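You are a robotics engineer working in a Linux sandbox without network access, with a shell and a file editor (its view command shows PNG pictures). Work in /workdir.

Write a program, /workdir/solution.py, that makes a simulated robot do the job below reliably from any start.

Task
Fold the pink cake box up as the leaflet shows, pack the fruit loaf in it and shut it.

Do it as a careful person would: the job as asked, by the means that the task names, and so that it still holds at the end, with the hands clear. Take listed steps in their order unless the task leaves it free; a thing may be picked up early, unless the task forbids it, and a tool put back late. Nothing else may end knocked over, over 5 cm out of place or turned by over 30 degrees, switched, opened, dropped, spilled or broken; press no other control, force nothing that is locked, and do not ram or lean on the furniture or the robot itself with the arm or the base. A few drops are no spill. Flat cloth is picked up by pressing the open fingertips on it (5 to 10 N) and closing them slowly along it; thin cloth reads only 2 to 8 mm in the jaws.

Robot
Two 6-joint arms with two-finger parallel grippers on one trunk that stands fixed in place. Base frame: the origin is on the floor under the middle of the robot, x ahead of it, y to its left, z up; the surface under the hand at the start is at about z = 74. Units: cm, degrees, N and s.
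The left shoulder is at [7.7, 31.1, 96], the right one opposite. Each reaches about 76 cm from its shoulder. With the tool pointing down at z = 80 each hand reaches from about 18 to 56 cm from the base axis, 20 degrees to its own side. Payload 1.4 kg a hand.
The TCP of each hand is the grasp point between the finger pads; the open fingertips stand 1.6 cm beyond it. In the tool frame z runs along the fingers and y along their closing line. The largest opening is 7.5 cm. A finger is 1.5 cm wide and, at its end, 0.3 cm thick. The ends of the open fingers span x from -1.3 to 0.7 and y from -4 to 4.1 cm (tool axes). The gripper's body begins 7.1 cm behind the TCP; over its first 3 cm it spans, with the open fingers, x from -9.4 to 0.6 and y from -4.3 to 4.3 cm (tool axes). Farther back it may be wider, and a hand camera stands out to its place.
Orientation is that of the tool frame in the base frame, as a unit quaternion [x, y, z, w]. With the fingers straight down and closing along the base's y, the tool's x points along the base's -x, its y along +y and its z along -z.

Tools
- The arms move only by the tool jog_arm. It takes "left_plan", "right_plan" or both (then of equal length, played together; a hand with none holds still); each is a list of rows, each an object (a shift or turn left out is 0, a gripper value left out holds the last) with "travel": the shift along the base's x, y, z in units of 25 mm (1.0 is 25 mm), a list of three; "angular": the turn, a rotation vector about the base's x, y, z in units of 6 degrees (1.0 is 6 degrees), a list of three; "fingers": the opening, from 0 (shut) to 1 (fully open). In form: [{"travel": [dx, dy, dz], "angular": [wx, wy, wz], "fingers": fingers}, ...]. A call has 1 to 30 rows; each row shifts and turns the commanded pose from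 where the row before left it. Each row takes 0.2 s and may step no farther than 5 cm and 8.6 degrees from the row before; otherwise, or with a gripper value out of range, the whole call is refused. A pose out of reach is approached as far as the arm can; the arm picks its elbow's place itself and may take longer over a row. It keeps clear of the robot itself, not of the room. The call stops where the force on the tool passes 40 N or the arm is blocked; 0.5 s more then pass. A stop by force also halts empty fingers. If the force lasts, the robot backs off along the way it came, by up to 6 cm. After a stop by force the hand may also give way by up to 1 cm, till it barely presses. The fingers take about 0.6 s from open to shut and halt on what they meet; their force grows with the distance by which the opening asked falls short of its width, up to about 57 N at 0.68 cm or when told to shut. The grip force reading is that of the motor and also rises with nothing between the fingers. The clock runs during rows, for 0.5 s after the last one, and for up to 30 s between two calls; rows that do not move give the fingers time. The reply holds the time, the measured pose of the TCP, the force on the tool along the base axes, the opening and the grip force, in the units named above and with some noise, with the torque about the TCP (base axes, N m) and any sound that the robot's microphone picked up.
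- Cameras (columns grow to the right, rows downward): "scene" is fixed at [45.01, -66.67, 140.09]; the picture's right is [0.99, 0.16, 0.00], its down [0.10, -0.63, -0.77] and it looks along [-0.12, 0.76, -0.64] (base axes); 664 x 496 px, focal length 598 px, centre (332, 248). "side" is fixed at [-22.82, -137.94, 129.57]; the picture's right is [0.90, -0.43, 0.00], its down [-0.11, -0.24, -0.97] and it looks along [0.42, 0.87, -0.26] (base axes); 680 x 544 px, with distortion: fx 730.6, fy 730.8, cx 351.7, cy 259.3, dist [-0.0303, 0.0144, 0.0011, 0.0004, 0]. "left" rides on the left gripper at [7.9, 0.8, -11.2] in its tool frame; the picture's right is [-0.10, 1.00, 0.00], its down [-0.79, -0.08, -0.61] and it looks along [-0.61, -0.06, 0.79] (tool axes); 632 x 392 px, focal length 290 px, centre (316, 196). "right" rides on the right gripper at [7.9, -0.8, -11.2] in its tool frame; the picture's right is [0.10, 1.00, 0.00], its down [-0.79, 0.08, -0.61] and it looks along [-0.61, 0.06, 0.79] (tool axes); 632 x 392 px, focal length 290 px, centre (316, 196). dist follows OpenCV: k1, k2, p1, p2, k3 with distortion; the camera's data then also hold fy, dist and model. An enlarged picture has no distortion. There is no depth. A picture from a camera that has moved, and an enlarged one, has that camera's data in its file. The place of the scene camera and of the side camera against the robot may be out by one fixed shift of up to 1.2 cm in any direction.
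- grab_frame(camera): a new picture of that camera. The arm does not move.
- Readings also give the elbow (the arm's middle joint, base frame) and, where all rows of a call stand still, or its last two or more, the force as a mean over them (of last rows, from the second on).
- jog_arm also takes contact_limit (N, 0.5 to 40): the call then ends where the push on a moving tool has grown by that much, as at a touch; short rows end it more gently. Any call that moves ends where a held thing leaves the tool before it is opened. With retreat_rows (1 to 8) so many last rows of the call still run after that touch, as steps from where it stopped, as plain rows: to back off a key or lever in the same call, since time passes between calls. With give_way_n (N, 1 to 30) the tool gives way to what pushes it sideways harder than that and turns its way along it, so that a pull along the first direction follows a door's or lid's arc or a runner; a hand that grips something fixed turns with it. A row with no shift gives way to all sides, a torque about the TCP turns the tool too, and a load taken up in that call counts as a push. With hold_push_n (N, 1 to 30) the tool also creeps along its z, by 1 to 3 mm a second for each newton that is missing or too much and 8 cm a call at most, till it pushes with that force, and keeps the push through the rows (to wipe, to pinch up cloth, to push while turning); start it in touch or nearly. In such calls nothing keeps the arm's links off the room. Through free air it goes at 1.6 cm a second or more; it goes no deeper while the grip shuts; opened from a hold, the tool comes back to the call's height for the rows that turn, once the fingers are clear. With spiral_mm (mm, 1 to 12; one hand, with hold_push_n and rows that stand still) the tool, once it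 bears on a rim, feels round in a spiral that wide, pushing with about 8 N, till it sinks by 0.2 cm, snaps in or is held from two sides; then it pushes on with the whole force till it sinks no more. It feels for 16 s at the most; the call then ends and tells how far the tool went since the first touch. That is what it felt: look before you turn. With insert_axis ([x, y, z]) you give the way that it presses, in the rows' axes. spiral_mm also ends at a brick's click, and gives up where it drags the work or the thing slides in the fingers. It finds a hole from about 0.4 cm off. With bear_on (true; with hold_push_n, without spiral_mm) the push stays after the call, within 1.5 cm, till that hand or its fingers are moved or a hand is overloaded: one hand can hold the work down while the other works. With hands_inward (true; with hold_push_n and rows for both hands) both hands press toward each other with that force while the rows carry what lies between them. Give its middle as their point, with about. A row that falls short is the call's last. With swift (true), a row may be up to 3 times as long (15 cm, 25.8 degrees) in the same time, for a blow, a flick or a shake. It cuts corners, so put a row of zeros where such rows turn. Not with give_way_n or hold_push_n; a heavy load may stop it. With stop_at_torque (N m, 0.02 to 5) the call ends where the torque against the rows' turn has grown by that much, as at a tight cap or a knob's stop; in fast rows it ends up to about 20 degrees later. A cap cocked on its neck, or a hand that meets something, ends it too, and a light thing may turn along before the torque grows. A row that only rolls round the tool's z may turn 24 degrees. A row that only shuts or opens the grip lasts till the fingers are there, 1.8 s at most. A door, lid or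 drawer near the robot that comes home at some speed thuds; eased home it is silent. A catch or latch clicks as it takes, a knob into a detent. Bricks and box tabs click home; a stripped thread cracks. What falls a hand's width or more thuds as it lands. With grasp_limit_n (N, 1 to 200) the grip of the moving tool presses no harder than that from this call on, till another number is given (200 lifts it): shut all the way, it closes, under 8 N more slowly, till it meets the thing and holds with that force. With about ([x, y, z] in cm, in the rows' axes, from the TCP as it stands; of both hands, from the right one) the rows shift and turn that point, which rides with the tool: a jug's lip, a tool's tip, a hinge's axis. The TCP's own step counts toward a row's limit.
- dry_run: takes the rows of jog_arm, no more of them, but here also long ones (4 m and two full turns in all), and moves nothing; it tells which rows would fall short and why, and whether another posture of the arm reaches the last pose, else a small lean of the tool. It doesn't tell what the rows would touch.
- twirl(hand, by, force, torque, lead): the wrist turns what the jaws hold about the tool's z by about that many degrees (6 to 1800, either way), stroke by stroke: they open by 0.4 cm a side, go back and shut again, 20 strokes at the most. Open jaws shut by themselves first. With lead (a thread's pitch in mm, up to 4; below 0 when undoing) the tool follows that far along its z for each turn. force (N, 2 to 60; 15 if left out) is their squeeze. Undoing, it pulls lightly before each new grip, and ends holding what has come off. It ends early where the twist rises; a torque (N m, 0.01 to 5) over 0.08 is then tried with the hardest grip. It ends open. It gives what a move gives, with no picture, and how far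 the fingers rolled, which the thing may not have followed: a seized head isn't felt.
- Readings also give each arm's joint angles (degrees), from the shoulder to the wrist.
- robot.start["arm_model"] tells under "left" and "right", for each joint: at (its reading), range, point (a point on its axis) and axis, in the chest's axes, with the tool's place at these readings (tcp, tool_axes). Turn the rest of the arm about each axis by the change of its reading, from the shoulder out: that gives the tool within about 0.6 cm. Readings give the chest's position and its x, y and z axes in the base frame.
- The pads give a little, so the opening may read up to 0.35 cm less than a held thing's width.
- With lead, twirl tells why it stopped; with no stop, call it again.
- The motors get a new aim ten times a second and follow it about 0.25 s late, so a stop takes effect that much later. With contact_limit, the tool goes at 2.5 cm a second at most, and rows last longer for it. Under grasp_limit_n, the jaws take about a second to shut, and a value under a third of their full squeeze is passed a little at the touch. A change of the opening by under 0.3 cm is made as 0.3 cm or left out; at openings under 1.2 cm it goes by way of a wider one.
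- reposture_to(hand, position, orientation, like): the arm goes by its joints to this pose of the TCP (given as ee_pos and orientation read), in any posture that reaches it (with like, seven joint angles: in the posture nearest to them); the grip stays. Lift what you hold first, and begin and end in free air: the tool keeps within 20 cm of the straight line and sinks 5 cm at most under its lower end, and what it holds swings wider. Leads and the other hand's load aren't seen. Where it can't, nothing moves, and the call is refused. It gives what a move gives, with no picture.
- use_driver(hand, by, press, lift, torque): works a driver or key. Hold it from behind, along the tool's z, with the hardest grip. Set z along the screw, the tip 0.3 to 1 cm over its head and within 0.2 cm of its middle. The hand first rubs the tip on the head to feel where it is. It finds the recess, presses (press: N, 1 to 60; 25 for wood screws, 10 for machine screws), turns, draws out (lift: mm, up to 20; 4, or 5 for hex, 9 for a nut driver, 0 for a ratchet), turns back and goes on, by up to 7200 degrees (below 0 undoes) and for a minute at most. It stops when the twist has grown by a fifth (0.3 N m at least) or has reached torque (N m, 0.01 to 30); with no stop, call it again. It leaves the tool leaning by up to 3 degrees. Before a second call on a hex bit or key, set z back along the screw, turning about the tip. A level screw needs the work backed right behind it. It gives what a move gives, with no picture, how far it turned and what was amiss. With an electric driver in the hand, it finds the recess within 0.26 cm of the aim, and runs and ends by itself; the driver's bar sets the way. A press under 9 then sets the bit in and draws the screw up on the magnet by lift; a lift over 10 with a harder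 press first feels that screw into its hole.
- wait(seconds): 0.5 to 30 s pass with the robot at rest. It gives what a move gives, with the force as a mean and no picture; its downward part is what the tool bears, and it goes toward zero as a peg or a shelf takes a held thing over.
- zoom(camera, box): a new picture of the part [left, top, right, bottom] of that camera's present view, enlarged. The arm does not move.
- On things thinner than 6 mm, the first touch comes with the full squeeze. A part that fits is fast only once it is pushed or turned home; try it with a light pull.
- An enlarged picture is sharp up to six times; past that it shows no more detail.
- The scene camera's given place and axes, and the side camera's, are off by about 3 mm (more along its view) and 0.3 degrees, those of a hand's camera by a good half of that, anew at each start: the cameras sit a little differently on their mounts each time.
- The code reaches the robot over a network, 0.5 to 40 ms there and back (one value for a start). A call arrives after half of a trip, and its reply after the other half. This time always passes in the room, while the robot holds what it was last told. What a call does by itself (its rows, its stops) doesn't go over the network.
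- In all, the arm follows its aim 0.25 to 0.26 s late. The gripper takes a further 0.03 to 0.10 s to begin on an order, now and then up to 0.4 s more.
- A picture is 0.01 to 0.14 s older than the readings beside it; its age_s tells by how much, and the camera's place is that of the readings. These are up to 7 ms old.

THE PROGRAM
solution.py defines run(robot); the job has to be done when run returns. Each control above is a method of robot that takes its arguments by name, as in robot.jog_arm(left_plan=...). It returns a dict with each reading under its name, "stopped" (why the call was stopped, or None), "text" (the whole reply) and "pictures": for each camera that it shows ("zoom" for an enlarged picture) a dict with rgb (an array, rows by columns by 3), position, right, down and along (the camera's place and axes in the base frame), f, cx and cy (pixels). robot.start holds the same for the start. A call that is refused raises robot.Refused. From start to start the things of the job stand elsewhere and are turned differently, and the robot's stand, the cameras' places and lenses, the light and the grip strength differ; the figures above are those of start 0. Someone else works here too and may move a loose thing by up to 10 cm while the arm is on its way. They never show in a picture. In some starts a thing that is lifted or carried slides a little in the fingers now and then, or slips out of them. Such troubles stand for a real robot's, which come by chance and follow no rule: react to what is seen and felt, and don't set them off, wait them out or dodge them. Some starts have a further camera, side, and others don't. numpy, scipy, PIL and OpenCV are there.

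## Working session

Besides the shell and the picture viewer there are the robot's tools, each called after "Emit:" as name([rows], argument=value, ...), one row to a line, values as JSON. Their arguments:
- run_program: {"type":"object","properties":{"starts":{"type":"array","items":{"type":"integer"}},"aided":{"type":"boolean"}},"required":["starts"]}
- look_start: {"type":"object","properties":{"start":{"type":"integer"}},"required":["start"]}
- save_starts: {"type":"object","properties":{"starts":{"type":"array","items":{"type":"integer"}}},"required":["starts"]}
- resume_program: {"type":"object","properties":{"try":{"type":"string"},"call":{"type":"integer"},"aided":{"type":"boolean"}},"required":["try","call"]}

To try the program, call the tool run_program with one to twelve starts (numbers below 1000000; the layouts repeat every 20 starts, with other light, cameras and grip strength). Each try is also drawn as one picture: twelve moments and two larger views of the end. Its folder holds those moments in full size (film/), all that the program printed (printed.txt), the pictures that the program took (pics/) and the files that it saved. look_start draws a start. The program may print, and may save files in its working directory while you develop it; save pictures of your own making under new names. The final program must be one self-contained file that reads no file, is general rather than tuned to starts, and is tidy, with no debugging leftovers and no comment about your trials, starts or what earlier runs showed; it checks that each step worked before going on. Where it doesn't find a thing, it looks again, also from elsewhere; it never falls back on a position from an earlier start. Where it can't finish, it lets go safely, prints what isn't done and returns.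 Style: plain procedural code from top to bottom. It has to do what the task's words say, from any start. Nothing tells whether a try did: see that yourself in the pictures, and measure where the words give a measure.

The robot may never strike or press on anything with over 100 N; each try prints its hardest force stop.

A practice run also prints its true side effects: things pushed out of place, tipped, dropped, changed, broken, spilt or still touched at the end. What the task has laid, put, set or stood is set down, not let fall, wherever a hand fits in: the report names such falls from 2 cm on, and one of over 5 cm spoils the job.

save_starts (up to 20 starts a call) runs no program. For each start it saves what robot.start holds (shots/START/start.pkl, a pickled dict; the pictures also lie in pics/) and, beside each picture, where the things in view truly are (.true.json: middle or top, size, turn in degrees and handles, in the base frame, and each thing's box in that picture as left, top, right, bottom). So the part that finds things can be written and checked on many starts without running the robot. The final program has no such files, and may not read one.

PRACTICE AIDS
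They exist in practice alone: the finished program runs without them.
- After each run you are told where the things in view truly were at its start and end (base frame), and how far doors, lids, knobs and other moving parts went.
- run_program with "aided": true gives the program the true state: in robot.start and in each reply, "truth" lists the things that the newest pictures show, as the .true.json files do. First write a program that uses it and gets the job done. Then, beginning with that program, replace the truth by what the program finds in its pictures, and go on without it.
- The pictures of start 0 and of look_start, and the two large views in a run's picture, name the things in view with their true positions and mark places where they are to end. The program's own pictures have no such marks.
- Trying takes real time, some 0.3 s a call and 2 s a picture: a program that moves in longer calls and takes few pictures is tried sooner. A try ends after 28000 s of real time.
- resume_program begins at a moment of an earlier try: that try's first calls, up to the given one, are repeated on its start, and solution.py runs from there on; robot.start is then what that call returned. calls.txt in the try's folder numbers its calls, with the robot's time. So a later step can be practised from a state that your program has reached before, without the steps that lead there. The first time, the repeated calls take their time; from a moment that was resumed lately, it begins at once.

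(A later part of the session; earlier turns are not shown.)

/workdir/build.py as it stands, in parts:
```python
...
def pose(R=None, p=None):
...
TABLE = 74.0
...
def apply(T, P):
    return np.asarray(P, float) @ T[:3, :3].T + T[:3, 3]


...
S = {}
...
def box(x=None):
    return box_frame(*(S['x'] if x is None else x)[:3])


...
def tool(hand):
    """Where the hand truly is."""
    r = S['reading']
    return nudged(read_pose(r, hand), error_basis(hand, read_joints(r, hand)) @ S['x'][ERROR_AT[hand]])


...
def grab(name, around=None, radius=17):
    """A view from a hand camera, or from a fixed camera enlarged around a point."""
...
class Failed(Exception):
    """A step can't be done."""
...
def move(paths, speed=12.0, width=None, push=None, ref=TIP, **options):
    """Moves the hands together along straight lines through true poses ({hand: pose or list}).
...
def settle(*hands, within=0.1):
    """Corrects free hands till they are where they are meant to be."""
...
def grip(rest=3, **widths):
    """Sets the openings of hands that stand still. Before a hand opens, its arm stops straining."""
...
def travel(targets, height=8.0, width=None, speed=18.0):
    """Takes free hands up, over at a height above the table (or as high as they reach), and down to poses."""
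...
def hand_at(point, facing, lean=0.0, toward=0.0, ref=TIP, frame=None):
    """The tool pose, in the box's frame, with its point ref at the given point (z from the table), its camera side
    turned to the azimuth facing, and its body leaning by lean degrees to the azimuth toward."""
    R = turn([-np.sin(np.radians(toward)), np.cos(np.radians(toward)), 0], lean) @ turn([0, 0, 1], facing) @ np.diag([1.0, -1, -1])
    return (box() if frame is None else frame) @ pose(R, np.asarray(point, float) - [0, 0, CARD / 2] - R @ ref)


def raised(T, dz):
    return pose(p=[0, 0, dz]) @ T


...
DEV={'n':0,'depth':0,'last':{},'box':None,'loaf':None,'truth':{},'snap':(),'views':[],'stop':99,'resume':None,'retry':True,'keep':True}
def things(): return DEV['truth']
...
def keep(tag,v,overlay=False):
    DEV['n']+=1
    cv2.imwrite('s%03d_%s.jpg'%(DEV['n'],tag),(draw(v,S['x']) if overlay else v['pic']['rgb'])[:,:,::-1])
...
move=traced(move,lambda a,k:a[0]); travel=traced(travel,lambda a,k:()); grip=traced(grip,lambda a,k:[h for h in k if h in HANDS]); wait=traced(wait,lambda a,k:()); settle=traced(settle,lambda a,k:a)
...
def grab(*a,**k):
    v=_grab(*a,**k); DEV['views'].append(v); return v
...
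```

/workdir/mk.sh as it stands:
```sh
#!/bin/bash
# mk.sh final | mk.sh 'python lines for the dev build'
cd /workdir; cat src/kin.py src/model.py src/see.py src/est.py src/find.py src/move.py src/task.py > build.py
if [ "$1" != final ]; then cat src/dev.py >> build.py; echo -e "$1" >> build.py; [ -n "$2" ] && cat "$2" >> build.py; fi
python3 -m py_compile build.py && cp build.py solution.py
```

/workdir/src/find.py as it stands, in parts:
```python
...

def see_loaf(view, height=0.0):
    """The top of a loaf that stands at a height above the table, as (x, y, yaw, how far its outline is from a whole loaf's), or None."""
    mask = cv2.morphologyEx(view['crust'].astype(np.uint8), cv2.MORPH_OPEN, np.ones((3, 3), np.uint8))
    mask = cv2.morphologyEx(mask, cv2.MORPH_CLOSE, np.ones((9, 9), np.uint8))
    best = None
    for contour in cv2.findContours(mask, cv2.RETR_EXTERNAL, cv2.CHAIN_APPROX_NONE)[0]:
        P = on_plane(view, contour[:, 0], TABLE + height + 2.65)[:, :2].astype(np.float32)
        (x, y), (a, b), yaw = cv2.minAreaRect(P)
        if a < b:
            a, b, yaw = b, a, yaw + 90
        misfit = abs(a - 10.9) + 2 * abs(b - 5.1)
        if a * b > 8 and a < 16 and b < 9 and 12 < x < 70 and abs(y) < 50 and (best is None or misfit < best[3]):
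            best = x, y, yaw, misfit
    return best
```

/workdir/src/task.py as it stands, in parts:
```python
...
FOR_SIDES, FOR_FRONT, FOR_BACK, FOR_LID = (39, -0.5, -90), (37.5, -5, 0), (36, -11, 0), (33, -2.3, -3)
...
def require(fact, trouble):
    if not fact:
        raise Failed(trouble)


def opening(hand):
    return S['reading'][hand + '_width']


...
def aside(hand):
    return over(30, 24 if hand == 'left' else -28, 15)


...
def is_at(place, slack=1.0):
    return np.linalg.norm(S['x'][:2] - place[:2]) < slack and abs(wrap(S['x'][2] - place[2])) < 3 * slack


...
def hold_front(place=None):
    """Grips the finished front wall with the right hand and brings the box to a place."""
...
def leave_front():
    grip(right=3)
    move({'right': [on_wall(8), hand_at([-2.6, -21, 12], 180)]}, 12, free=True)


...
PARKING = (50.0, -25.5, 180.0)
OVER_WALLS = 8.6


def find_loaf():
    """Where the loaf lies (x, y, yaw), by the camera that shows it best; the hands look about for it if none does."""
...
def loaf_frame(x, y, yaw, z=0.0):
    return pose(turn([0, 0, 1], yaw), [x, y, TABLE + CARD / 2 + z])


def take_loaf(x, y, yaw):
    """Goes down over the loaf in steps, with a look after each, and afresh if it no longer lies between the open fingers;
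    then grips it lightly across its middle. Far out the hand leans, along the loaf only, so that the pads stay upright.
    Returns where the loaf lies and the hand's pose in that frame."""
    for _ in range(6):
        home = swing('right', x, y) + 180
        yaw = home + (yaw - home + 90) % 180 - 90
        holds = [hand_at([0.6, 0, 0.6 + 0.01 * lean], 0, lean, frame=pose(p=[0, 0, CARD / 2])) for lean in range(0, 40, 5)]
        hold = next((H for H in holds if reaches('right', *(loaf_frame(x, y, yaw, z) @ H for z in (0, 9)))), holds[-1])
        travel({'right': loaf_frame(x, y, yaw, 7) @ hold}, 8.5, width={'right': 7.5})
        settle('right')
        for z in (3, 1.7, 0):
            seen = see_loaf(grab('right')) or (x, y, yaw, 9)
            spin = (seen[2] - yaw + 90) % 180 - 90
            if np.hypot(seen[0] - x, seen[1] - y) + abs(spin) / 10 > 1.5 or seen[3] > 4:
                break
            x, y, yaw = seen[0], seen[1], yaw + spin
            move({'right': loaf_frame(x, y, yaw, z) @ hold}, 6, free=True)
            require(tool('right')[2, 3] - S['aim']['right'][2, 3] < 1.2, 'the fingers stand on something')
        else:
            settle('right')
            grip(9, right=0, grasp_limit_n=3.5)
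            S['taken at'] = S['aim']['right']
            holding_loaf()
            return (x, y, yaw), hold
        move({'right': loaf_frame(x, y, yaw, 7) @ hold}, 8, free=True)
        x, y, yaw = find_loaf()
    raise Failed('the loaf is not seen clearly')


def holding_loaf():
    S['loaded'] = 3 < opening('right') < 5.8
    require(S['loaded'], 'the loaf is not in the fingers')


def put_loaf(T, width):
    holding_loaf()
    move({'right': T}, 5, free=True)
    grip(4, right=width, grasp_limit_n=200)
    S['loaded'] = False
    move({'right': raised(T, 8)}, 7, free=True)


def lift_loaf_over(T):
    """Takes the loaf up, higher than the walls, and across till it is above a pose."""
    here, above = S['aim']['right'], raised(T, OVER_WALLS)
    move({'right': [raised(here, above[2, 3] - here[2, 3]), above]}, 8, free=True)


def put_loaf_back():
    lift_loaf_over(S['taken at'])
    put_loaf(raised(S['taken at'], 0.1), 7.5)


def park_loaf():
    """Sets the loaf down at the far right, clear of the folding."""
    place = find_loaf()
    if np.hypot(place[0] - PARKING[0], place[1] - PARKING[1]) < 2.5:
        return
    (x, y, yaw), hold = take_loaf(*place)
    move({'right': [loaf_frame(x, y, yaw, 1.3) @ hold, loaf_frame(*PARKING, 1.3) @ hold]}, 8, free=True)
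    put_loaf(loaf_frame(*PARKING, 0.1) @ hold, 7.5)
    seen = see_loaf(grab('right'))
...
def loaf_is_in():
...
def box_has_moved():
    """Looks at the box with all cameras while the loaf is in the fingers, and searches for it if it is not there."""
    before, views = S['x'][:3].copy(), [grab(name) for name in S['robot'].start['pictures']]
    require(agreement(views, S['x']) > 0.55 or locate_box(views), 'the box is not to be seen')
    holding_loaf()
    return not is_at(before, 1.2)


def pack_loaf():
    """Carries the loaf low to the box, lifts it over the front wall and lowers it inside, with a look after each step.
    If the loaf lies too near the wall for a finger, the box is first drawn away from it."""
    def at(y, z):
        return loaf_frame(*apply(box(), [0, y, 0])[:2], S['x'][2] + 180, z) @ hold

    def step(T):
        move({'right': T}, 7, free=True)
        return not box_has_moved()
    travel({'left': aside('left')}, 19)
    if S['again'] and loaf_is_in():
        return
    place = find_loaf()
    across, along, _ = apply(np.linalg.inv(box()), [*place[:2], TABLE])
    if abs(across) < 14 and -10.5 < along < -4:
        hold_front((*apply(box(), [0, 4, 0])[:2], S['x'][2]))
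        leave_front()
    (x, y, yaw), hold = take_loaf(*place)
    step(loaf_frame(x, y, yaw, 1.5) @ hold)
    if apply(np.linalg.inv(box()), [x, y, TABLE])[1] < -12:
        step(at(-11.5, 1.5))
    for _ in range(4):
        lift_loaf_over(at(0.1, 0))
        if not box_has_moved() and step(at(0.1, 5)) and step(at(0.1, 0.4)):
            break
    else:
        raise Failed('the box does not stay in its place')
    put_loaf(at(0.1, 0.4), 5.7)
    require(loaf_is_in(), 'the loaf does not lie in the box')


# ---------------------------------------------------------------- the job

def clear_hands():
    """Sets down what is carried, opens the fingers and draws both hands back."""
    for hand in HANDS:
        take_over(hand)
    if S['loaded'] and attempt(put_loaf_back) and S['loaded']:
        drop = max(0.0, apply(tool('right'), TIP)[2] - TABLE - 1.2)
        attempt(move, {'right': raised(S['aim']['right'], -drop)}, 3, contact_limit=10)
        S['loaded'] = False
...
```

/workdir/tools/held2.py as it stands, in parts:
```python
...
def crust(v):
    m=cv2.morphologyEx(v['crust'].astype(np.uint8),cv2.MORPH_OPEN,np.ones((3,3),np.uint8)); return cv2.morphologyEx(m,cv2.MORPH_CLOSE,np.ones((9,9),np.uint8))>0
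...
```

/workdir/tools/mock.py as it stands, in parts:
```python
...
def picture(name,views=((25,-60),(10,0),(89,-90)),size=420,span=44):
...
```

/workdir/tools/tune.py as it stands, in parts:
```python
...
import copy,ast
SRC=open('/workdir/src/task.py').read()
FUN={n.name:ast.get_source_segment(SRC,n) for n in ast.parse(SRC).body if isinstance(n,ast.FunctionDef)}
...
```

View /workdir/v/a.png

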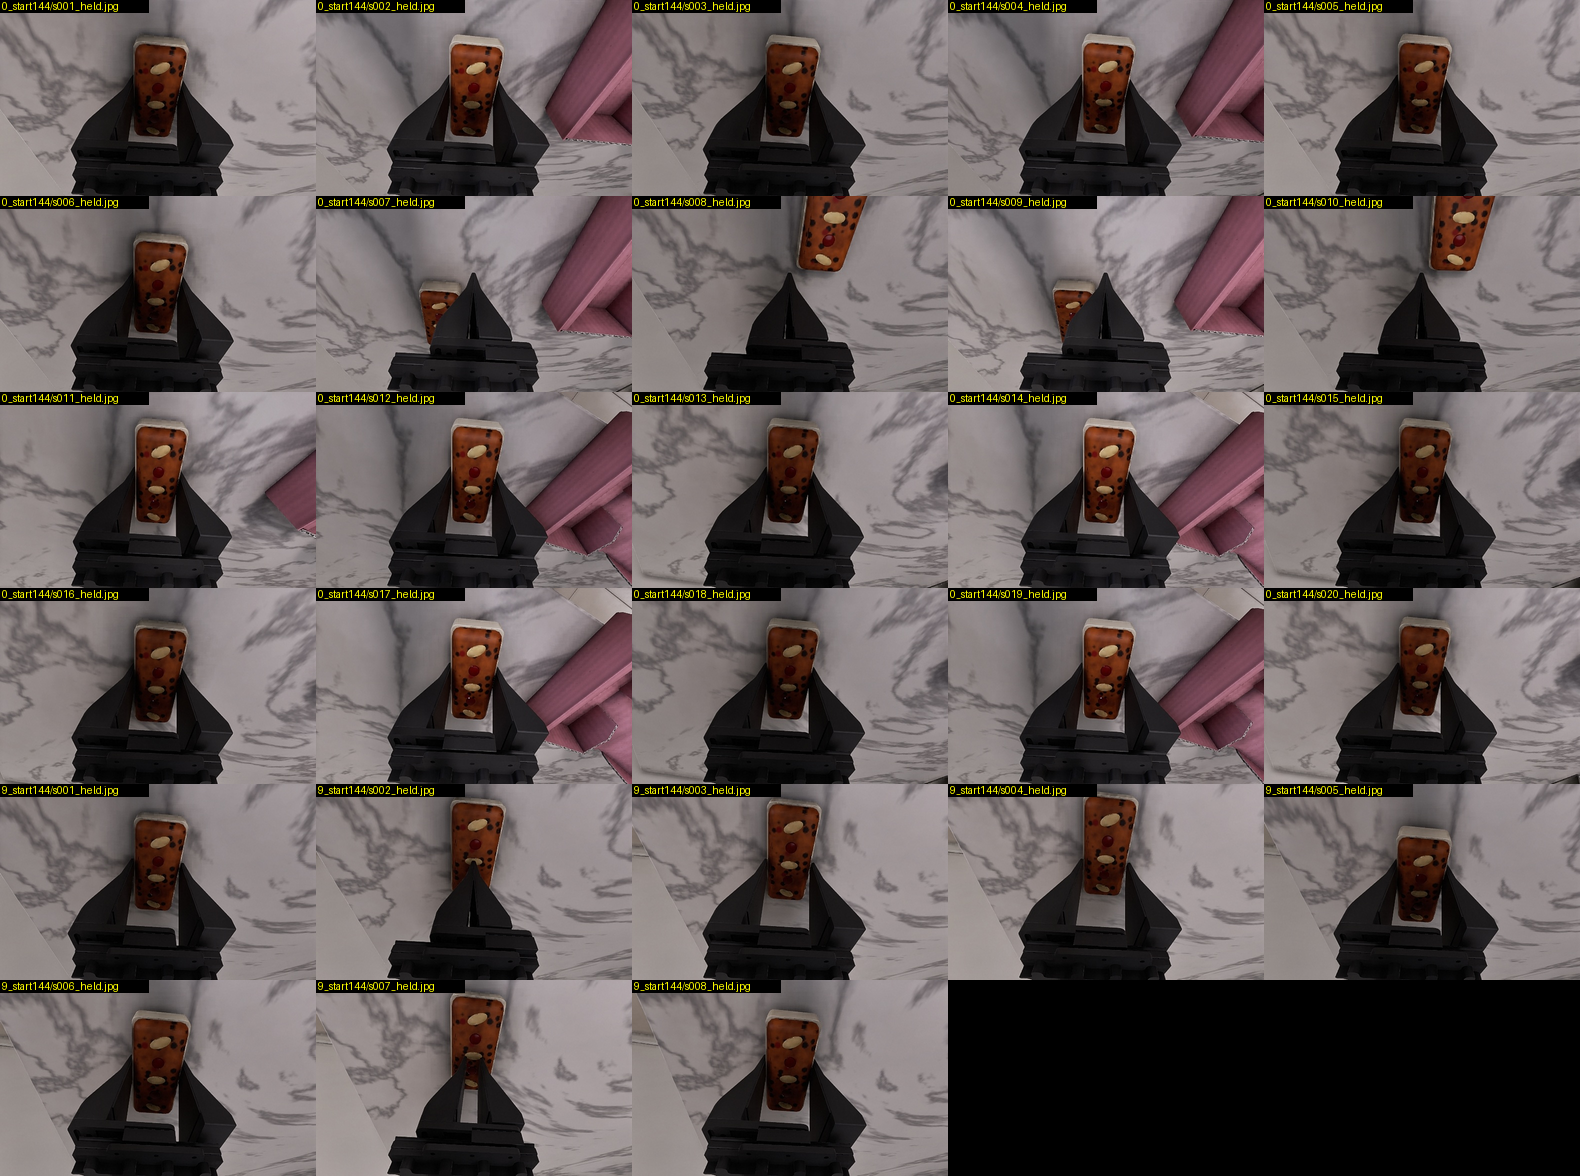

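```bash
cd /workdir && python3 - <<'EOF'
import re
p='src/find.py'; s=open(p).read()
s=s.replace('''def see_loaf(view, height=0.0):
    """The top of a loaf that stands at a height above the table, as (x, y, yaw, how far its outline is from a whole loaf's), or None."""
    mask = cv2.morphologyEx(view['crust'].astype(np.uint8), cv2.MORPH_OPEN, np.ones((3, 3), np.uint8))
    mask = cv2.morphologyEx(mask, cv2.MORPH_CLOSE, np.ones((9, 9), np.uint8))
    best = None
    for contour in cv2.findContours(mask, cv2.RETR_EXTERNAL, cv2.CHAIN_APPROX_NONE)[0]:
''','''def loaf_top(view):
    """The pixels that show the loaf's crust."""
    mask = cv2.morphologyEx(view['crust'].astype(np.uint8), cv2.MORPH_OPEN, np.ones((3, 3), np.uint8))
    return cv2.morphologyEx(mask, cv2.MORPH_CLOSE, np.ones((9, 9), np.uint8))


def see_loaf(view, height=0.0):
    """The top of a loaf that stands at a height above the table, as (x, y, yaw, how far its outline is from a whole loaf's), or None."""
    best = None
    for contour in cv2.findContours(loaf_top(view), cv2.RETR_EXTERNAL, cv2.CHAIN_APPROX_NONE)[0]:
''')
open(p,'w').write(s)

p='src/task.py'; s=open(p).read()
s=s.replace("holds = [hand_at([0.6, 0, 0.6 + 0.01 * lean]","holds = [hand_at([0.1, 0, 0.6 + 0.01 * lean]")
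s=s.replace('''            grip(9, right=0, grasp_limit_n=3.5)
            S['taken at'] = S['aim']['right']
            holding_loaf()
''','''            grip(9, right=0, grasp_limit_n=4)
            S['resting place'], S['as gripped'] = S['aim']['right'], loaf_between_fingers()
            holding_loaf()
''')
s=s.replace('''def put_loaf(T, width):''','''def loaf_between_fingers():
    top = loaf_top(grab('right')) > 0
    cols = np.abs(np.arange(top.shape[1]) / top.shape[1] - 0.5) < 0.1
    return top[:, cols]


def loaf_seat():
    """What share of the loaf's top still shows where it did when it was gripped."""
    return (loaf_between_fingers() & S['as gripped']).sum() / max(S['as gripped'].sum(), 1)


def put_loaf(T, width):''')
s=s.replace('''def put_loaf_back():
    lift_loaf_over(S['taken at'])
    put_loaf(raised(S['taken at'], 0.1), 7.5)
''','''def put_loaf_back():
    """Sets the loaf down where it last was low over the table. If it has swung round in the fingers and hangs,
    its lower end is set on the table first and it is drawn level."""
    T = S['resting place']
    if np.linalg.norm(S['aim']['right'][:3, 3] - T[:3, 3]) > 3:
        if loaf_seat() < SWUNG:
            arc = [raised(pose(p=[*(-back * T[:2, 0]), 0]) @ T, dz) for back, dz in ((8.5, 5), (4, 4.8), (1.5, 3))]
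            lift_loaf_over(arc[0])
            move({'right': arc}, 5, free=True)
        else:
            lift_loaf_over(T)
    put_loaf(raised(T, 0.1), 7.5)
''')
s=s.replace('''OVER_WALLS = 8.6
''','''OVER_WALLS = 8.6
# Below these shares of loaf_seat the loaf has slid in the fingers, or has swung round in them.
SLID, SWUNG = 0.88, 0.5
''')
old=s[s.index('def pack_loaf():'):s.index("# ---------------------------------------------------------------- the job")]
new='''def pack_loaf():
    """Carries the loaf low to the box, lifts it over the front wall and lowers it inside, with a look after each step.
    A box that is out of place is first brought back, and drawn away from a loaf that lies too near it for a finger."""
    def at(y, z):
        return loaf_frame(*apply(box(), [0, y, 0])[:2], S['x'][2] + 180, z) @ hold

    def step(T):
        move({'right': T}, 7, free=True)
        return not box_has_moved()
    travel({'left': aside('left')}, 19)
    if S['again'] and loaf_is_in():
        return
    if not is_at(FOR_LID, 6):
        park_loaf()
        hold_front(FOR_LID)
        leave_front()
        travel({'left': aside('left')}, 19)
    place = find_loaf()
    across, along, _ = apply(np.linalg.inv(box()), [*place[:2], TABLE])
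    if abs(across) < 14 and -10.5 < along < -4:
        hold_front((*apply(box(), [0, 4, 0])[:2], S['x'][2]))
        leave_front()
    (x, y, yaw), hold = take_loaf(*place)
    step(loaf_frame(x, y, yaw, 1.5) @ hold)
    if apply(np.linalg.inv(box()), [x, y, TABLE])[1] < -13:
        S['resting place'] = at(-12, 0)
        step(at(-12, 1.5))
    require(loaf_seat() > SLID, 'the loaf has slid in the fingers')
    for _ in range(4):
        lift_loaf_over(at(0.1, 0))
        require(loaf_seat() > SWUNG, 'the loaf has swung round in the fingers')
        if not box_has_moved() and step(at(0.1, 5)) and step(at(0.1, 0.4)):
            break
    else:
        raise Failed('the box does not stay in its place')
    put_loaf(at(0.1, 0.4), 5.7)
    require(loaf_is_in(), 'the loaf does not lie in the box')


'''
s=s.replace(old,new)
open(p,'w').write(s)
EOF
grep -n "taken at" src/*.py; sed -n 296,300p src/task.py >/dev/null; sed -n '/^def fold_flap/,/^def on_lid/p' src/task.py
```

```text
def fold_flap():
    """Grips the flap and folds it just past square: it has to keep its spring, which holds the lid shut."""
    def at(back, flap, r=1.3):
        F = panel_frames(box(), {'back': back, 'lid': angle('lid'), 'flap': flap})['flap']
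        return hand_at([-1, 0, r + CARD / 2], 180, 12, 180, frame=F @ pose(turn([1, 0, 0], -90), [0, 19.8, 0]))
    if angle('flap') > 48:
        return
    hold_front(FOR_LID)
    first = max(angle('flap'), 0)
    travel({'left': at(angle('back'), first, 6.5)}, 18, width={'left': 6})
    look('left', 'right')
    back = angle('back')
    move({'left': [at(back, first, 6.5), at(back, first)]}, 6, free=True)
    pinch_card('left', 'the flap')
    leave_front()
    move({'left': [at(*p) for p in np.linspace((back, first), (24, 113), 10)[1:]]}, 6)
    wait(8)
    move({'left': [at(*p) for p in np.linspace((24, 113), (back, 66), 5)[1:]]}, 6)
    grip(left=3)
    move({'left': at(back, 66, 7)}, 8, free=True)
    expect(5, flap=65)
    loosen((1, 3), back=3)
    travel({'left': above_lid()}, 20, width={'left': 7.5})
    travel({'right': on_wall(10)}, 10)
    look('left', 'right', back=(20, 60), flap=(0, 90))
    require(angle('flap') > 48, 'the flap stays at %.0f degrees' % angle('flap'))


def on_lid(back, lid, y, z, slant, finger, tilt):
```

```bash
cd /workdir && python3 - <<'EOF'
p='src/task.py'; s=open(p).read()
s=s.replace('''    """What share of the loaf's top still shows where it did when it was gripped."""
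''','''    """What share of the loaf's top still shows where it did when it was gripped."""
    holding_loaf()
''')
s=s.replace('''def loaf_between_fingers():
    top = loaf_top(grab('right')) > 0
    cols = np.abs(np.arange(top.shape[1]) / top.shape[1] - 0.5) < 0.1
    return top[:, cols]
''','''def loaf_between_fingers():
    """Where the crust shows in the middle fifth of the right hand's picture."""
    return np.array_split(loaf_top(grab('right')), 5, axis=1)[2] > 0
''')
old=s[s.index('def pack_loaf():'):s.index("# ---------------------------------------------------------------- the job")]
new='''def pack_loaf():
    """Carries the loaf low to the box, lifts it over the front wall and lowers it inside, with a look after each step.
    First the box is drawn away from a loaf that lies too near it for a finger, and brought back if it is out of place."""
    def at(y, z):
        return loaf_frame(*apply(box(), [0, y, 0])[:2], S['x'][2] + 180, z) @ hold

    def step(T):
        move({'right': T}, 7, free=True)
        return not box_has_moved()
    travel({'left': aside('left')}, 19)
    if S['again'] and loaf_is_in():
        return
    place = find_loaf()
    across, along, _ = apply(np.linalg.inv(box()), [*place[:2], TABLE])
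    if abs(across) < 14 and -10.5 < along < -4:
        hold_front((*apply(box(), [0, 4, 0])[:2], S['x'][2]))
        leave_front()
    if not is_at(FOR_LID, 6):
        park_loaf()
        hold_front(FOR_LID)
        leave_front()
        place = find_loaf()
    (x, y, yaw), hold = take_loaf(*place)
    step(loaf_frame(x, y, yaw, 1.5) @ hold)
    if apply(np.linalg.inv(box()), [x, y, TABLE])[1] < -13:
        step(at(-12, 1.5))
        S['resting place'] = raised(S['aim']['right'], -1.5)
    require(loaf_seat() > SLID, 'the loaf has slid in the fingers')
    for _ in range(4):
        lift_loaf_over(at(0.1, 0))
        require(loaf_seat() > SWUNG, 'the loaf has swung round in the fingers')
        if not box_has_moved() and step(at(0.1, 5)) and step(at(0.1, 0.4)):
            break
    else:
        raise Failed('the box does not stay in its place')
    put_loaf(at(0.1, 0.4), 5.7)
    require(loaf_is_in(), 'the loaf does not lie in the box')


'''
s=s.replace(old,new)
open(p,'w').write(s)
EOF
cat > tools/slide.py <<'EOF'
# overlay: forces trouble in the fingers. DEV['plan'] per attempt: 'slide' (let it down to the table in the low carry), 'swing' (also off centre, and unnoticed)
_seat,_bhm=loaf_seat,box_has_moved
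def inhand(tag):
    t=things()['fruit loaf']; print('INHAND',tag,apply(np.linalg.inv(tool('right')),t['centre']).round(2),'tilt',t['tilt'],t['foot_top_z'],'w',opening('right'),'g',S['reading']['right_gripper_force'])
def loaf_seat():
    f=sys._getframe(1); low=f.f_code.co_name=='pack_loaf' and S['aim']['right'][2,3]<TABLE+6
    kind=DEV['plan'].pop(0) if low and DEV['plan'] else None
    if kind:
        A=S['aim']['right']; move({'right':raised(A,-1.2)},5,free=True); grip(3,right=5.8)
        move({'right':pose(p=A[:3,0]*(1.2 if kind=='swing' else 0))@raised(A,-0.1)},5,free=True); settle('right'); grip(7,right=0,grasp_limit_n=3.5)
        move({'right':raised(A,0.6)},5,free=True); print('FORCED',kind)
    r=_seat(); keep('seat',DEV['views'][-1]); inhand('seat %.2f'%r)
    return 1 if kind=='swing' else r
EOF
./mk.sh "DEV.update(keep=False,retry=True,stop=15,resume=(118,),plan=['slide','swing'])" tools/slide.py
```

```text
(no output)
```

Emit:
resume_program(try="118_start144", call=409, aided=true)

```text
start 144: the program ran to its end; ended at 971 s after 269 calls; force stops 0; side effects: none; picture: runs/121_start144/film.png
truly, at the start (base frame, cm): pink cake box middle [46.2, 22.1, 74.1], turned 177.0 degrees; fruit loaf middle [47.2, -13.1, 75.5], turned -115.0 degrees; pink cake box inside top [46.2, 21.9, 74.3], turned 177.0 degrees; pink cake box right side middle [35.9, 22.7, 74.1], turned to -0.0 degrees (shut 90.0, open 0.0); pink cake box right back ear middle [35.5, 14.9, 74.1], turned to 0.0 degrees (shut 90.0, open 0.0); pink cake box right front ear middle [36.4, 30.4, 74.1], turned to -0.0 degrees (shut 90.0, open 0.0); pink cake box right lid wing middle [36.3, 7.3, 74.1], turned to 0.0 degrees (shut 90.0, open 0.0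); pink cake box back wall middle [45.7, 14.3, 74.1], turned to -0.0 degrees (shut 90.0, open 0.0); pink cake box front wall middle [46.7, 29.9, 74.1], turned to -0.0 degrees (shut 90.0, open 0.0); pink cake box lid flap middle [44.9, 0.1, 74.1], turned to -0.0 degrees (shut 90.0, open 0.0); pink cake box wall top middle [46.9, 32.9, 74.1], turned to -0.0 degrees (shut 90.0, open 0.0); pink cake box inner wall middle [47.0, 35.8, 74.1], turned to 0.0 degrees (shut 90.0, open 0.0); pink cake box lid middle [45.3, 7.0, 74.1], turned to -0.0 degrees (shut 90.0, open 0.0); pink cake box left side middle [56.5, 21.5, 74.1], turned to -0.0 degrees (shut 90.0, open 0.0); pink cake box left back ear middle [56.0, 13.7, 74.1], turned to 0.0 degrees (shut 90.0, open 0.0); pink cake box left front ear middle [57.0, 29.2, 74.1], turned to -0.0 degrees (shut 90.0, open 0.0)
truly, at the end (base frame, cm): pink cake box middle [32.9, -2.3, 74.1], turned -3.0 degrees; fruit loaf middle [32.9, -2.1, 75.8], turned 177.0 degrees; pink cake box inside top [32.9, -2.1, 74.3], turned -3.0 degrees; pink cake box wall top middle [32.7, -7.1, 79.5], turned to 87.8 degrees (shut 90.0, open 0.0); pink cake box inner wall middle [32.7, -6.8, 76.9], turned to 91.5 degrees (shut 90.0, open 0.0); pink cake box front wall middle [32.7, -7.5, 76.8], turned to 89.5 degrees (shut 90.0, open 0.0); pink cake box left back ear middle [28.4, 2.6, 76.8], turned to 92.7 degrees (shut 90.0, open 0.0); pink cake box right back ear middle [37.9, 2.2, 76.8], turned to 91.4 degrees (shut 90.0, open 0.0); pink cake box left side middle [25.3, -1.9, 76.8], turned to 90.0 degrees (shut 90.0, open 0.0); pink cake box right side middle [40.6, -2.7, 76.8], turned to 89.3 degrees (shut 90.0, open 0.0); pink cake box back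 wall middle [33.3, 4.9, 75.9], turned to 40.6 degrees (shut 90.0, open 0.0); pink cake box lid flap middle [33.7, 13.3, 85.8], turned to 66.0 degrees (shut 90.0, open 0.0); pink cake box lid middle [33.5, 10.4, 80.7], turned to 0.3 degrees (shut 90.0, open 0.0); pink cake box left lid wing middle [26.4, 9.8, 82.2], turned to 92.2 degrees (shut 90.0, open 0.0); pink cake box right lid wing middle [40.6, 9.1, 82.2], turned to 91.6 degrees (shut 90.0, open 0.0)
truly, parts that move: pink cake box right side turns from 90 (shut) to 0 (open) degrees: -0 at the start, -0 to 89.3 on the way, 89.3 at the end; pink cake box right back ear turns from 90 (shut) to 0 (open) degrees: 0 at the start, 0 to 91.8 on the way, 91.4 at the end; pink cake box right front ear turns from 90 (shut) to 0 (open) degrees: -0 at the start, -0 to 89.6 on the way, 89.6 at the end; pink cake box right lid wing turns from 90 (shut) to 0 (open) degrees: 0 at the start, 0 to 91.6 on the way, 91.6 at the end; pink cake box back wall turns from 90 (shut) to 0 (open) degrees: -0 at the start, -0 to 40.6 on the way, 40.6 at the end; pink cake box front wall turns from 90 (shut) to 0 (open) degrees: -0 at the start, -0 to 89.6 on the way, 89.5 at the end; pink cake box lid flap turns from 90 (shut) to 0 (open) degrees: -0 at the start, -0 to 66.1 on the way, 66 at the end; pink cake box wall top turns from 90 (shut) to 0 (open) degrees: -0 at the start, -0 to 88.6 on the way, 87.8 at the end
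```

```bash
cd /workdir && grep -vE "^(LOAF| s | t )" runs/121_start144/log.txt | cut -c1-190
```

```text
RESUME (np.float64(0.0701000000000003), '/workdir/runs/118_start144/cp_14.pkl', 14)
STEP 14 pack the loaf #409 t714
 m take_loaf:1479 #423 t728 | r tip [18.4 -23.3 4. ] off [0. 0.2 0.2] F [-1. 1. 2.] w 7.50
 m take_loaf:1479 #425 t729 | r tip [18.4 -23.5 2.8] off [0.1 0.2 0.3] F [-0. 1. 3.] w 7.50
 m take_loaf:1479 #427 t730 | r tip [18.4 -23.5 0.9] off [0.1 0.3 0.2] F [0. 1. 2.] w 7.50
 g take_loaf:1483 #431 t737 | r tip [18.1 -23.8 0.7] off [-0.1 -0.1 -0. ] F [-6. 0. 1.] w 4.60
 m step:1572 #433 t739 | loaf [50.3 -26.2 -180. 1.7] | r tip [17.9 -23.8 1.3] off [-0.3 -0.1 -1. ] F [-2. 0. -2.] w 4.51
 m step:1572 #438 t743 | loaf [32.2 -14.2 178. 2. ] | r tip [-0.5 -12. 1.7] off [-0.4 -0. -0.5] F [3. 2. -4.] w 4.51
 m loaf_seat:1821 #443 t744 | loaf [32.3 -14.2 178. 1.5] | r tip [-0.4 -11.9 1.1] off [-0.3 0.1 0. ] F [2. -1. 3.] w 4.51
 g loaf_seat:1821 #445 t746 | r tip [-0.4 -12.1 1.1] off [-0.3 -0.1 0.1] F [-0. -0. -0.] w 5.80
 m loaf_seat:1822 #446 t748 | r tip [-0.3 -12. 2.1] off [-0.2 0. -0.1] F [-0. -0. -2.] w 5.80
 g loaf_seat:1822 #450 t753 | r tip [-0.1 -12.1 1.9] off [0. -0.1 -0.2] F [1. 0. 4.] w 4.50
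 m loaf_seat:1823 #451 t754 | loaf [32.3 -14.1 178. 1.9] | r tip [-0.2 -12.2 2.5] off [-0.1 -0.2 -0.3] F [0. 1. -4.] w 4.49
FORCED slide
INHAND seat 0.74 [-0.39 -0.08  2.21] tilt 0 [74.4, 77.5] w 4.49 g 3.6
TROUBLE pack_loaf () the loaf has slid in the fingers #452
 m put_loaf:1510 #453 t755 | loaf [32.9 -13.8 178. 1.5] | r tip [0.4 -11.7 2. ] off [0.5 0.3 1.1] F [0. 0. 3.] w 4.49
 g put_loaf:1511 #455 t757 | r tip [0.4 -11.8 2.1] off [0.5 0.2 1.3] F [1. 0. -2.] w 7.50
 m put_loaf:1513 #456 t759 | r tip [0.5 -11.7 10. ] off [0.6 0.3 1.2] F [0. -0. -2.] w 7.50
 g clear_hands:1614 #457 t761 | l tip [-3.2 25.6 14.7] off [-0. 0. -0.1] F [-1. -1. 1.] w 7.50 | r tip [0.5 -11.7 10. ] off [0.6 0.3 1.2] F [1. -0. -2.] w 7.50
 m clear_hands:1618 #458 t762 | l tip [-3. 25.7 17.4] off [0.2 0.1 -0.3] F [-1. -2. -2.] w 7.50
 m clear_hands:1618 #460 t764 | r tip [0.5 -11.7 13. ] off [0.6 0.3 1.2] F [0. -0. -3.] w 7.50
 m clear_hands:1618 #461 t765 | r tip [0.6 -11.7 15.9] off [0.7 0.3 1.1] F [0. -1. -2.] w 7.50
 m clear_hands:1618 #462 t766 | r tip [0.6 -11.7 20. ] off [0.7 0.3 1.2] F [1. -0. -2.] w 7.50
LOOK 8 locate:True #470 agree 98/117 79/80 205/212 82/94 err [-0.2  0.1  0.4]  cpu 2.1
LOOK 12 loaf_is_in:1550 #476 agree 94/100 err [-0.2  0.2  0.4]  cpu 0.1
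 m take_loaf:1479 #486 t788 | r tip [0.4 -11.8 3.7] off [0.1 0. -0. ] F [2. -1. 1.] w 7.50
 m take_loaf:1479 #488 t789 | r tip [0.4 -11.7 2.4] off [0.1 -0. -0.1] F [-0. -1. 2.] w 7.50
 m take_loaf:1479 #490 t790 | r tip [0.3 -11.7 0.8] off [0.1 -0.1 0. ] F [1. -0. 2.] w 7.50
 g take_loaf:1483 #494 t797 | r tip [-0. -11.7 0.7] off [-0.3 -0.1 -0.1] F [-1. -0. -1.] w 4.51
 m step:1572 #496 t798 | loaf [32.6 -13.9 178. 2.4] | r tip [-0.3 -11.8 1.6] off [-0.6 -0.2 -0.6] F [-0. -1. -4.] w 4.51
 m loaf_seat:1821 #501 t800 | loaf [32.9 -13.8 178. 1.9] | r tip [-0. -11.6 0.9] off [-0.3 -0. -0.1] F [-0. -0. 0.] w 4.51
 g loaf_seat:1821 #503 t801 | loaf [32.9 -13.8 178. 1.5] | r tip [0. -11.6 1. ] off [-0.2 -0. -0.1] F [1. 1. -0.] w 5.82
 m loaf_seat:1822 #504 t802 | r tip [-1. -11.5 2.2] off [-0. 0. 0.] F [4. 0. -2.] w 5.82
 g loaf_seat:1822 #505 t805 | r tip [-1.1 -11.6 2.2] off [-0.2 -0. 0. ] F [3. 0. 1.] w 4.50
 m loaf_seat:1823 #506 t806 | loaf [33.6 -13.5 179. 1.8] | r tip [-0.3 -11.5 2.5] off [-0.6 0.1 -0.3] F [-4. -2. -1.] w 4.50
FORCED swing
INHAND seat 0.69 [-1.84 -0.04  2.29] tilt 3 [74.0, 77.5] w 4.5 g 3.1
 m lift_loaf_over:1519 #508 t810 | box [32.7 5.5 -1. ] | loaf [32. -2.2 178. 6.4] | r tip [-0.5 -0.1 9. ] off [-0.4 -0.2 -0.3] F [-5. -5. -2.] w 4.50
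INHAND seat 0.08 [-0.13 -0.21  4.22] tilt 67 [74.7, 86.0] w 4.5 g 3.2
TROUBLE pack_loaf () the loaf has swung round in the fingers #509
INHAND seat 0.08 [-0.13 -0.21  4.22] tilt 67 [74.7, 86.0] w 4.5 g 3.2
 m lift_loaf_over:1519 #511 t813 | loaf [40.2 -13.4 178. 11.7] | r tip [8.1 -11.3 14.1] off [-0.6 0.2 -0.2] F [-6. -2. -3.] w 4.50
  NOTE 512 stopped in row 19 (right hand): the held thing left the tool; the commanded pose is now the measured one
 m put_loaf_back:1530 #513 t820 | loaf [34. -13.7 178. 1.5] | r tip [1.6 -11.2 3.7] off [-0.2 0.4 0. ] F [3. 2. -2.] w 1.14
TROUBLE put_loaf_back () the loaf is not in the fingers #513
 g clear_hands:1614 #515 t822 | l tip [-3.3 25.9 14.6] off [-0.1 0. -0. ] F [-1. 1. 1.] w 7.50 | r tip [1.6 -11.2 3.7] off [-0.2 0.4 -0. ] F [-0. -1. -0.] w 3.10
 m clear_hands:1618 #516 t823 | l tip [-3.1 25.9 17.6] off [0.1 -0. -0.1] F [1. -1. -3.] w 7.50
 m clear_hands:1618 #518 t825 | r tip [1.8 -11.1 7. ] off [0. 0.5 0.2] F [-1. -0. -2.] w 3.10
 m clear_hands:1618 #519 t826 | r tip [1.8 -11.1 9.8] off [-0. 0.4 0.1] F [0. 0. -3.] w 3.10
 m clear_hands:1618 #520 t828 | r tip [1.7 -11.2 13.8] off [-0.1 0.3 0. ] F [0. 0. -2.] w 3.10
 m clear_hands:1618 #521 t829 | r tip [1.7 -11.3 17.8] off [-0.1 0.3 0. ] F [0. -0. -3.] w 3.10
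LOOK 23 locate:True #529 agree 78/95 69/71 147/153 96/105 err [-0.2  0.1 -0.3]  cpu 2.1
LOOK 27 loaf_is_in:1550 #535 agree 99/104 err [-0.2  0.2 -0.3]  cpu 0.1
 m take_loaf:1479 #548 t852 | r tip [1.8 -19.3 3.9] off [0.1 -0. 0.2] F [0. -0. 2.] w 7.50
 m take_loaf:1479 #550 t853 | r tip [1.7 -19.1 2.6] off [0.3 -0.1 0.2] F [1. -1. 3.] w 7.50
 m take_loaf:1479 #552 t855 | r tip [1.5 -19.1 0.7] off [0.1 -0.2 -0. ] F [1. -1. 2.] w 7.50
 g take_loaf:1483 #556 t862 | r tip [1.8 -18.8 0.9] off [0.4 0.2 0.1] F [1. -1. -0.] w 4.20
 m park_loaf:1542 #558 t865 | loaf [50.4 -25.7 -180. 2.8] | r tip [18.1 -30.9 1.9] off [0.1 -0.1 -0.1] F [-8. -0. 0.] w 4.20
 m put_loaf:1510 #559 t866 | loaf [50.4 -25.8 -180. 1.7] | r tip [18.2 -30.9 0.8] off [0.1 -0.1 -0. ] F [0. 0. -0.] w 4.20
 g put_loaf:1511 #561 t869 | r tip [18. -30.9 0.7] off [-0. -0.1 -0.2] F [-1. -0. 0.] w 7.50
 m put_loaf:1513 #562 t870 | r tip [17.8 -30.9 8.5] off [-0.3 -0.1 -0.4] F [-0. 1. -3.] w 7.50
LOOK 39 hold_front:1039 #566 agree 92/102 err [-0.2  0.2 -0.3]  cpu 0.1
 m hold_front:1040 #567 t876 | r tip [-2.5 -4.6 3.8] off [0.1 0.2 0.4] F [-0. 0. 2.] w 3.00
 g hold_front:1042 #570 t880 | box [32.7 5.6 -2. ] | r tip [-2.5 -4.8 3.3] off [0.1 -0. -0.1] F [1. -2. 5.] w 0.89
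 m slide_held:1008 #573 t884 | box [32.9 -2.3 -3. ] | r tip [-2.1 -12.7 3.4] off [-0. -0. 0.] F [3. 4. -2.] w 0.89
LOOK 40 hold_front:1049 #574 agree 79/81 err [-0.1  0.3  0.2]  cpu 0.1
 g leave_front:1053 #576 t887 | r tip [-2.5 -5.1 3.4] off [-0.1 -0. -0. ] F [-0. 1. -0.] w 2.98
 m leave_front:1054 #577 t889 | r tip [-2.6 -21.1 12.3] off [0. -0.1 0.3] F [3. 2. -1.] w 2.98
 m take_loaf:1479 #588 t899 | r tip [18.2 -22.5 4. ] off [0.2 0.1 0.3] F [1. -1. 2.] w 7.50
 m take_loaf:1479 #590 t901 | r tip [18. -22.6 2.7] off [0.2 -0. 0.2] F [-0. 0. 2.] w 7.50
 m take_loaf:1479 #592 t902 | r tip [18. -22.6 0.8] off [0.2 -0.1 0. ] F [1. -0. 2.] w 7.50
 g take_loaf:1483 #596 t908 | loaf [50.3 -25.7 -179. 1.5] | r tip [17.7 -22.4 0.5] off [-0.1 0.1 -0.2] F [4. -1. 0.] w 4.60
 m step:1572 #598 t910 | r tip [17.7 -22.4 1.5] off [-0.1 0.1 -0.7] F [1. -0. -3.] w 4.30
 m step:1572 #603 t914 | loaf [32.7 -14.4 178. 1.6] | r tip [-0.8 -12. 1.8] off [-0.7 -0. -0.5] F [5. 1. -4.] w 4.11
INHAND seat 0.74 [-1.22 -0.37  1.73] tilt 0 [74.1, 77.2] w 4.11 g 6.4
TROUBLE pack_loaf () the loaf has slid in the fingers #608
 m put_loaf:1510 #609 t916 | loaf [33.4 -14. 177. 1.5] | r tip [0. -11.7 1.5] off [0.1 0.3 0.7] F [-3. -2. 2.] w 4.11
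 g put_loaf:1511 #611 t918 | r tip [0.1 -11.5 1.8] off [0.2 0.5 0.9] F [4. 2. -1.] w 7.50
 m put_loaf:1513 #612 t920 | r tip [0.6 -11.3 9.8] off [0.7 0.7 0.9] F [-0. 1. -2.] w 7.50
 g clear_hands:1614 #613 t921 | l tip [-3.1 17.7 18.8] off [-0. -0. 0.] F [3. -1. 0.] w 7.50 | r tip [0.6 -11.3 9.8] off [0.7 0.7 1. ] F [0. 0. -2.] w 7.50
 m clear_hands:1618 #615 t923 | r tip [0.5 -11.4 12.9] off [0.6 0.6 1. ] F [0. -1. -2.] w 7.50
 m clear_hands:1618 #616 t924 | r tip [0.6 -11.4 15.9] off [0.7 0.6 1.1] F [1. -0. -2.] w 7.50
 m clear_hands:1618 #617 t926 | r tip [0.6 -11.4 19.8] off [0.7 0.6 1. ] F [1. 0. -2.] w 7.50
LOOK 48 locate:True #625 agree 97/115 89/90 212/217 87/98 err [-0.1  0.2  0.4]  cpu 2.0
LOOK 52 loaf_is_in:1550 #631 agree 102/103 err [-0.2  0.3  0.4]  cpu 0.1
 m take_loaf:1479 #640 t946 | r tip [0.6 -11.9 3.7] off [-0.1 -0. 0. ] F [1. 0. 1.] w 7.50
 m take_loaf:1479 #642 t947 | r tip [0.6 -11.9 2.4] off [-0.1 -0.3 -0. ] F [1. -1. 3.] w 7.50
 m take_loaf:1479 #644 t948 | r tip [0.5 -11.7 0.7] off [-0.2 -0.2 -0.1] F [2. -1. 2.] w 7.50
 g take_loaf:1483 #648 t955 | r tip [0.4 -11.7 0.8] off [-0.2 -0.1 0. ] F [3. 0. 1.] w 4.28
 m step:1572 #650 t957 | loaf [33.7 -13.9 177. 2.6] | r tip [0.8 -11.6 2. ] off [0.1 -0. -0.3] F [-0. -1. -4.] w 4.26
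INHAND seat 0.99 [-0.71 -0.23  0.97] tilt 0 [75.1, 78.1] w 4.26 g 4.8
 m lift_loaf_over:1519 #656 t960 | loaf [33.2 -1.9 178. 10. ] | r tip [-0.3 0.3 9.4] off [-0.2 0.2 0. ] F [-4. -5. -2.] w 4.26
INHAND seat 0.99 [-0.75 -0.19  0.95] tilt 0 [82.5, 85.6] w 4.26 g 4.4
 m step:1572 #662 t962 | loaf [33. -2. 177. 6.3] | r tip [-0.4 0.3 5.6] off [-0.3 0.2 -0.2] F [0. 0. 1.] w 4.26
 m step:1572 #667 t964 | loaf [32.9 -2.1 177. 1.8] | r tip [-0.6 0.2 1.1] off [-0.5 0.1 -0.1] F [1. -1. 3.] w 4.28
 m put_loaf:1510 #672 t965 | r tip [-0.6 0.2 1.1] off [-0.5 0.1 -0.1] F [0. -0. 4.] w 4.28
 g put_loaf:1511 #674 t967 | r tip [-0.6 0.2 1.1] off [-0.5 0.1 -0. ] F [2. 1. -0.] w 5.67
 m put_loaf:1513 #675 t969 | r tip [-0.2 0.3 9.3] off [-0.1 0.2 0.1] F [0. -0. -2.] w 5.67
LOOK 62 loaf_is_in:1550 #678 agree 89/93 err [-0.1  0.2  0.4]  cpu 0.1
STOP 15 #678 t971
END back 41 bearL 93 bearR 91 fearL 90 fearR 90 flap 66 front 90 inner 92 lid 0 sideL 90 sideR 89 top 88 wingL 92 wingR 92 box [32.9 -2.3 -3. ] loaf [ 32.9  -2.1 177.    1.8] t971
```

```bash
cd /workdir && sed -i 's/grip(9, right=0, grasp_limit_n=4)/grip(9, right=0, grasp_limit_n=3.5)/' src/task.py; for r in runs/11[67]_*; do echo $(basename $r) $(grep reposture $r/calls.txt | awk '{print $1"@"$2}' | tr '\n' ' '); done; sed -n '/^def pusher/,/^def fold_back_ear/p' src/task.py
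```

```text
116_start130
116_start131 21@27.3 26@33.1
116_start132
116_start133 260@454.0 265@459.8
116_start134
116_start135
116_start136 60@81.5 65@87.1
116_start137
116_start138
116_start139
116_start140
116_start141
117_start142
117_start143
117_start144 454@767.2 458@771.6 472@786.8 474@788.6 487@801.9 489@803.8 502@817.0 504@818.9 517@832.0 519@833.9
117_start145
117_start146
117_start147
117_start148 339@595.9 344@601.5
117_start149
def pusher(y, z, width=0.0, lean=40.0):
    """The pose in which the inner fingertip is at this place before the front wall, the hand leaning outward."""
    return hand_at([-2.6, y, z], 180, lean, -90, TIP + [0, width / 2, 0])


def tipped(deg):
    """The box's frame when it is tipped forward over its front crease."""
    return box() @ hinge([0, -5.2, -CARD / 2], [1, 0, 0], deg)


def crease_front():
    """Tips the tray forward by an ear, which bends the front crease against the table and leaves the front wall raised."""
    def at(z):
        return hand_at([-4.2, -4.82, z], 180)
    turn_to_front()
    travel({'right': at(8), 'left': aside('left')}, 9, width={'right': 3})
    look('right')
    move({'right': [at(7.5), at(2.8)]}, 6, free=True)
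    pinch_card('right', 'the ear')
    path = [tipped(deg) @ np.linalg.inv(box()) @ S['aim']['right'] for deg in np.linspace(0, 55, 6)]
    move({'right': path}, 8, push={'right': 8 * DOWN})
    wait(4)
    move({'right': path[-2::-1]}, 8, push={'right': np.outer([6, 4, 2, 1, 0], DOWN)})
    grip(right=2)
    move({'right': [at(8), at(10)]}, 8, free=True)
    expect(6, front=25)
    loosen((0.5, 2))


def roll_front():
    """Pushes the front wall upright, then rolls the inner wall over with one finger while the other backs the wall.
    The finger pushes close to the two creases, so that the strip between them bends over first."""
    def roll(a, top, r, lean, force):
        y = -5.15 + 0.68 * sin(top) + r * sin(a) - CARD / 2 * cos(a)
        z = 5.44 + 0.68 * cos(top) + r * cos(a) + CARD / 2 * sin(a)
        width = (y + 5.3) / cos(lean) + np.interp(a, [90, 135], [1, 0])
        move({'right': pusher(y, z, width, lean)}, 2, width={'right': width},
             push={'right': force * box()[:3, :3] @ [0, max(0, cos(a)), -sin(a)]})
        expect(4, front=90, top=top, inner=a - top)

    def spot(z):
        return hand_at([-3, 2.9, z], 180, 35, 95)
    travel({'left': spot(7), 'right': pusher(-18, 8)}, 10, width={'left': 0, 'right': 0})
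    look('left', 'right', front=(0, 70))
    require(angle('front') > 14, 'the front wall stays flat')
    move({'left': spot(1.5), 'right': pusher(-17, 2.5)}, 8, free=True)
    press('left', spot(0.25), 20)
    move({'right': [pusher(-5.15 - r * cos(a), r * sin(a)) for a, r in ((22, 8), (50, 7.6), (70, 7.5), (91, 7.5))]}, 6)
    for step in ((30, 19, 2.4, 40, 10), (55, 44, 2.4, 36, 10), (80, 69, 2.5, 32, 10), (100, 87, 2.6, 28, 12)):
        roll(*step)
    let_go('left', 1)
    move({'left': [hand_at([-3, 7, 7], 180, 33, 95), hand_at([-3, 16, 10], 180)]}, free=True)
    for step in ((118, 88, 2.6, 18, 13), (135, 88, 2.7, 8, 11), (150, 88, 3.2, 0, 8), (152, 88, 4.3, 0, 6), (155, 88, 5.3, 0, 5)):
        roll(*step)
    move({'right': pusher(-3.3, 0.3, 3.0, 0)}, 2, width={'right': 3.0}, push={'right': 6 * DOWN})
    require(tip('right')[2] < 2, 'the inner wall does not roll over')


def lock_front():
    """Squeezes the double wall gently and strokes it down, so that the tabs find their slots, then presses on its top;
    again till both tabs have clicked."""
    for _ in range(4):
        if tip('right')[2] > 2:
            travel({'right': on_wall(7.5)}, 7.5, width={'right': 5})
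            move({'right': [on_wall(3), on_wall(0.3)]}, 6, width={'right': [5, 3]}, free=True)
        move({'right': on_wall(1.8)}, 2, width={'right': 2.0})
        for width in (1.65, 1.3, 0.95):
            grip(2, right=width)
        move({'right': on_wall(1.0)}, 2, push={'right': 5 * DOWN})
        for width in (0.6, 1.3, 3):
            grip(2, right=width)
        expect(3, front=90, top=80, inner=100, sideL=89, sideR=89, fearL=90, fearR=90)
        loosen((0.5, 2))
        move({'right': on_wall(7.5)}, 6, free=True)
        grip(right=0)
        look('right')
        press('right', on_wall(5.7), 20)
        move({'right': [on_wall(5.7), on_wall(7.5), on_wall(7.5)]}, 8, width={'right': [0, 0, 3]})
        if S['clicks'] >= 2:
            expect(1, front=90, top=89, inner=91)
            return
    raise Failed('the tabs do not click into their slots')


def fold_front():
    if angle('front') <= 14:
        crease_front()
    turn_to_front()
    if angle('front') < 75 or S['clicks'] < 2 and angle('top') + angle('inner') < 150:
        roll_front()
    lock_front()


def fold_back_ear(s):
```

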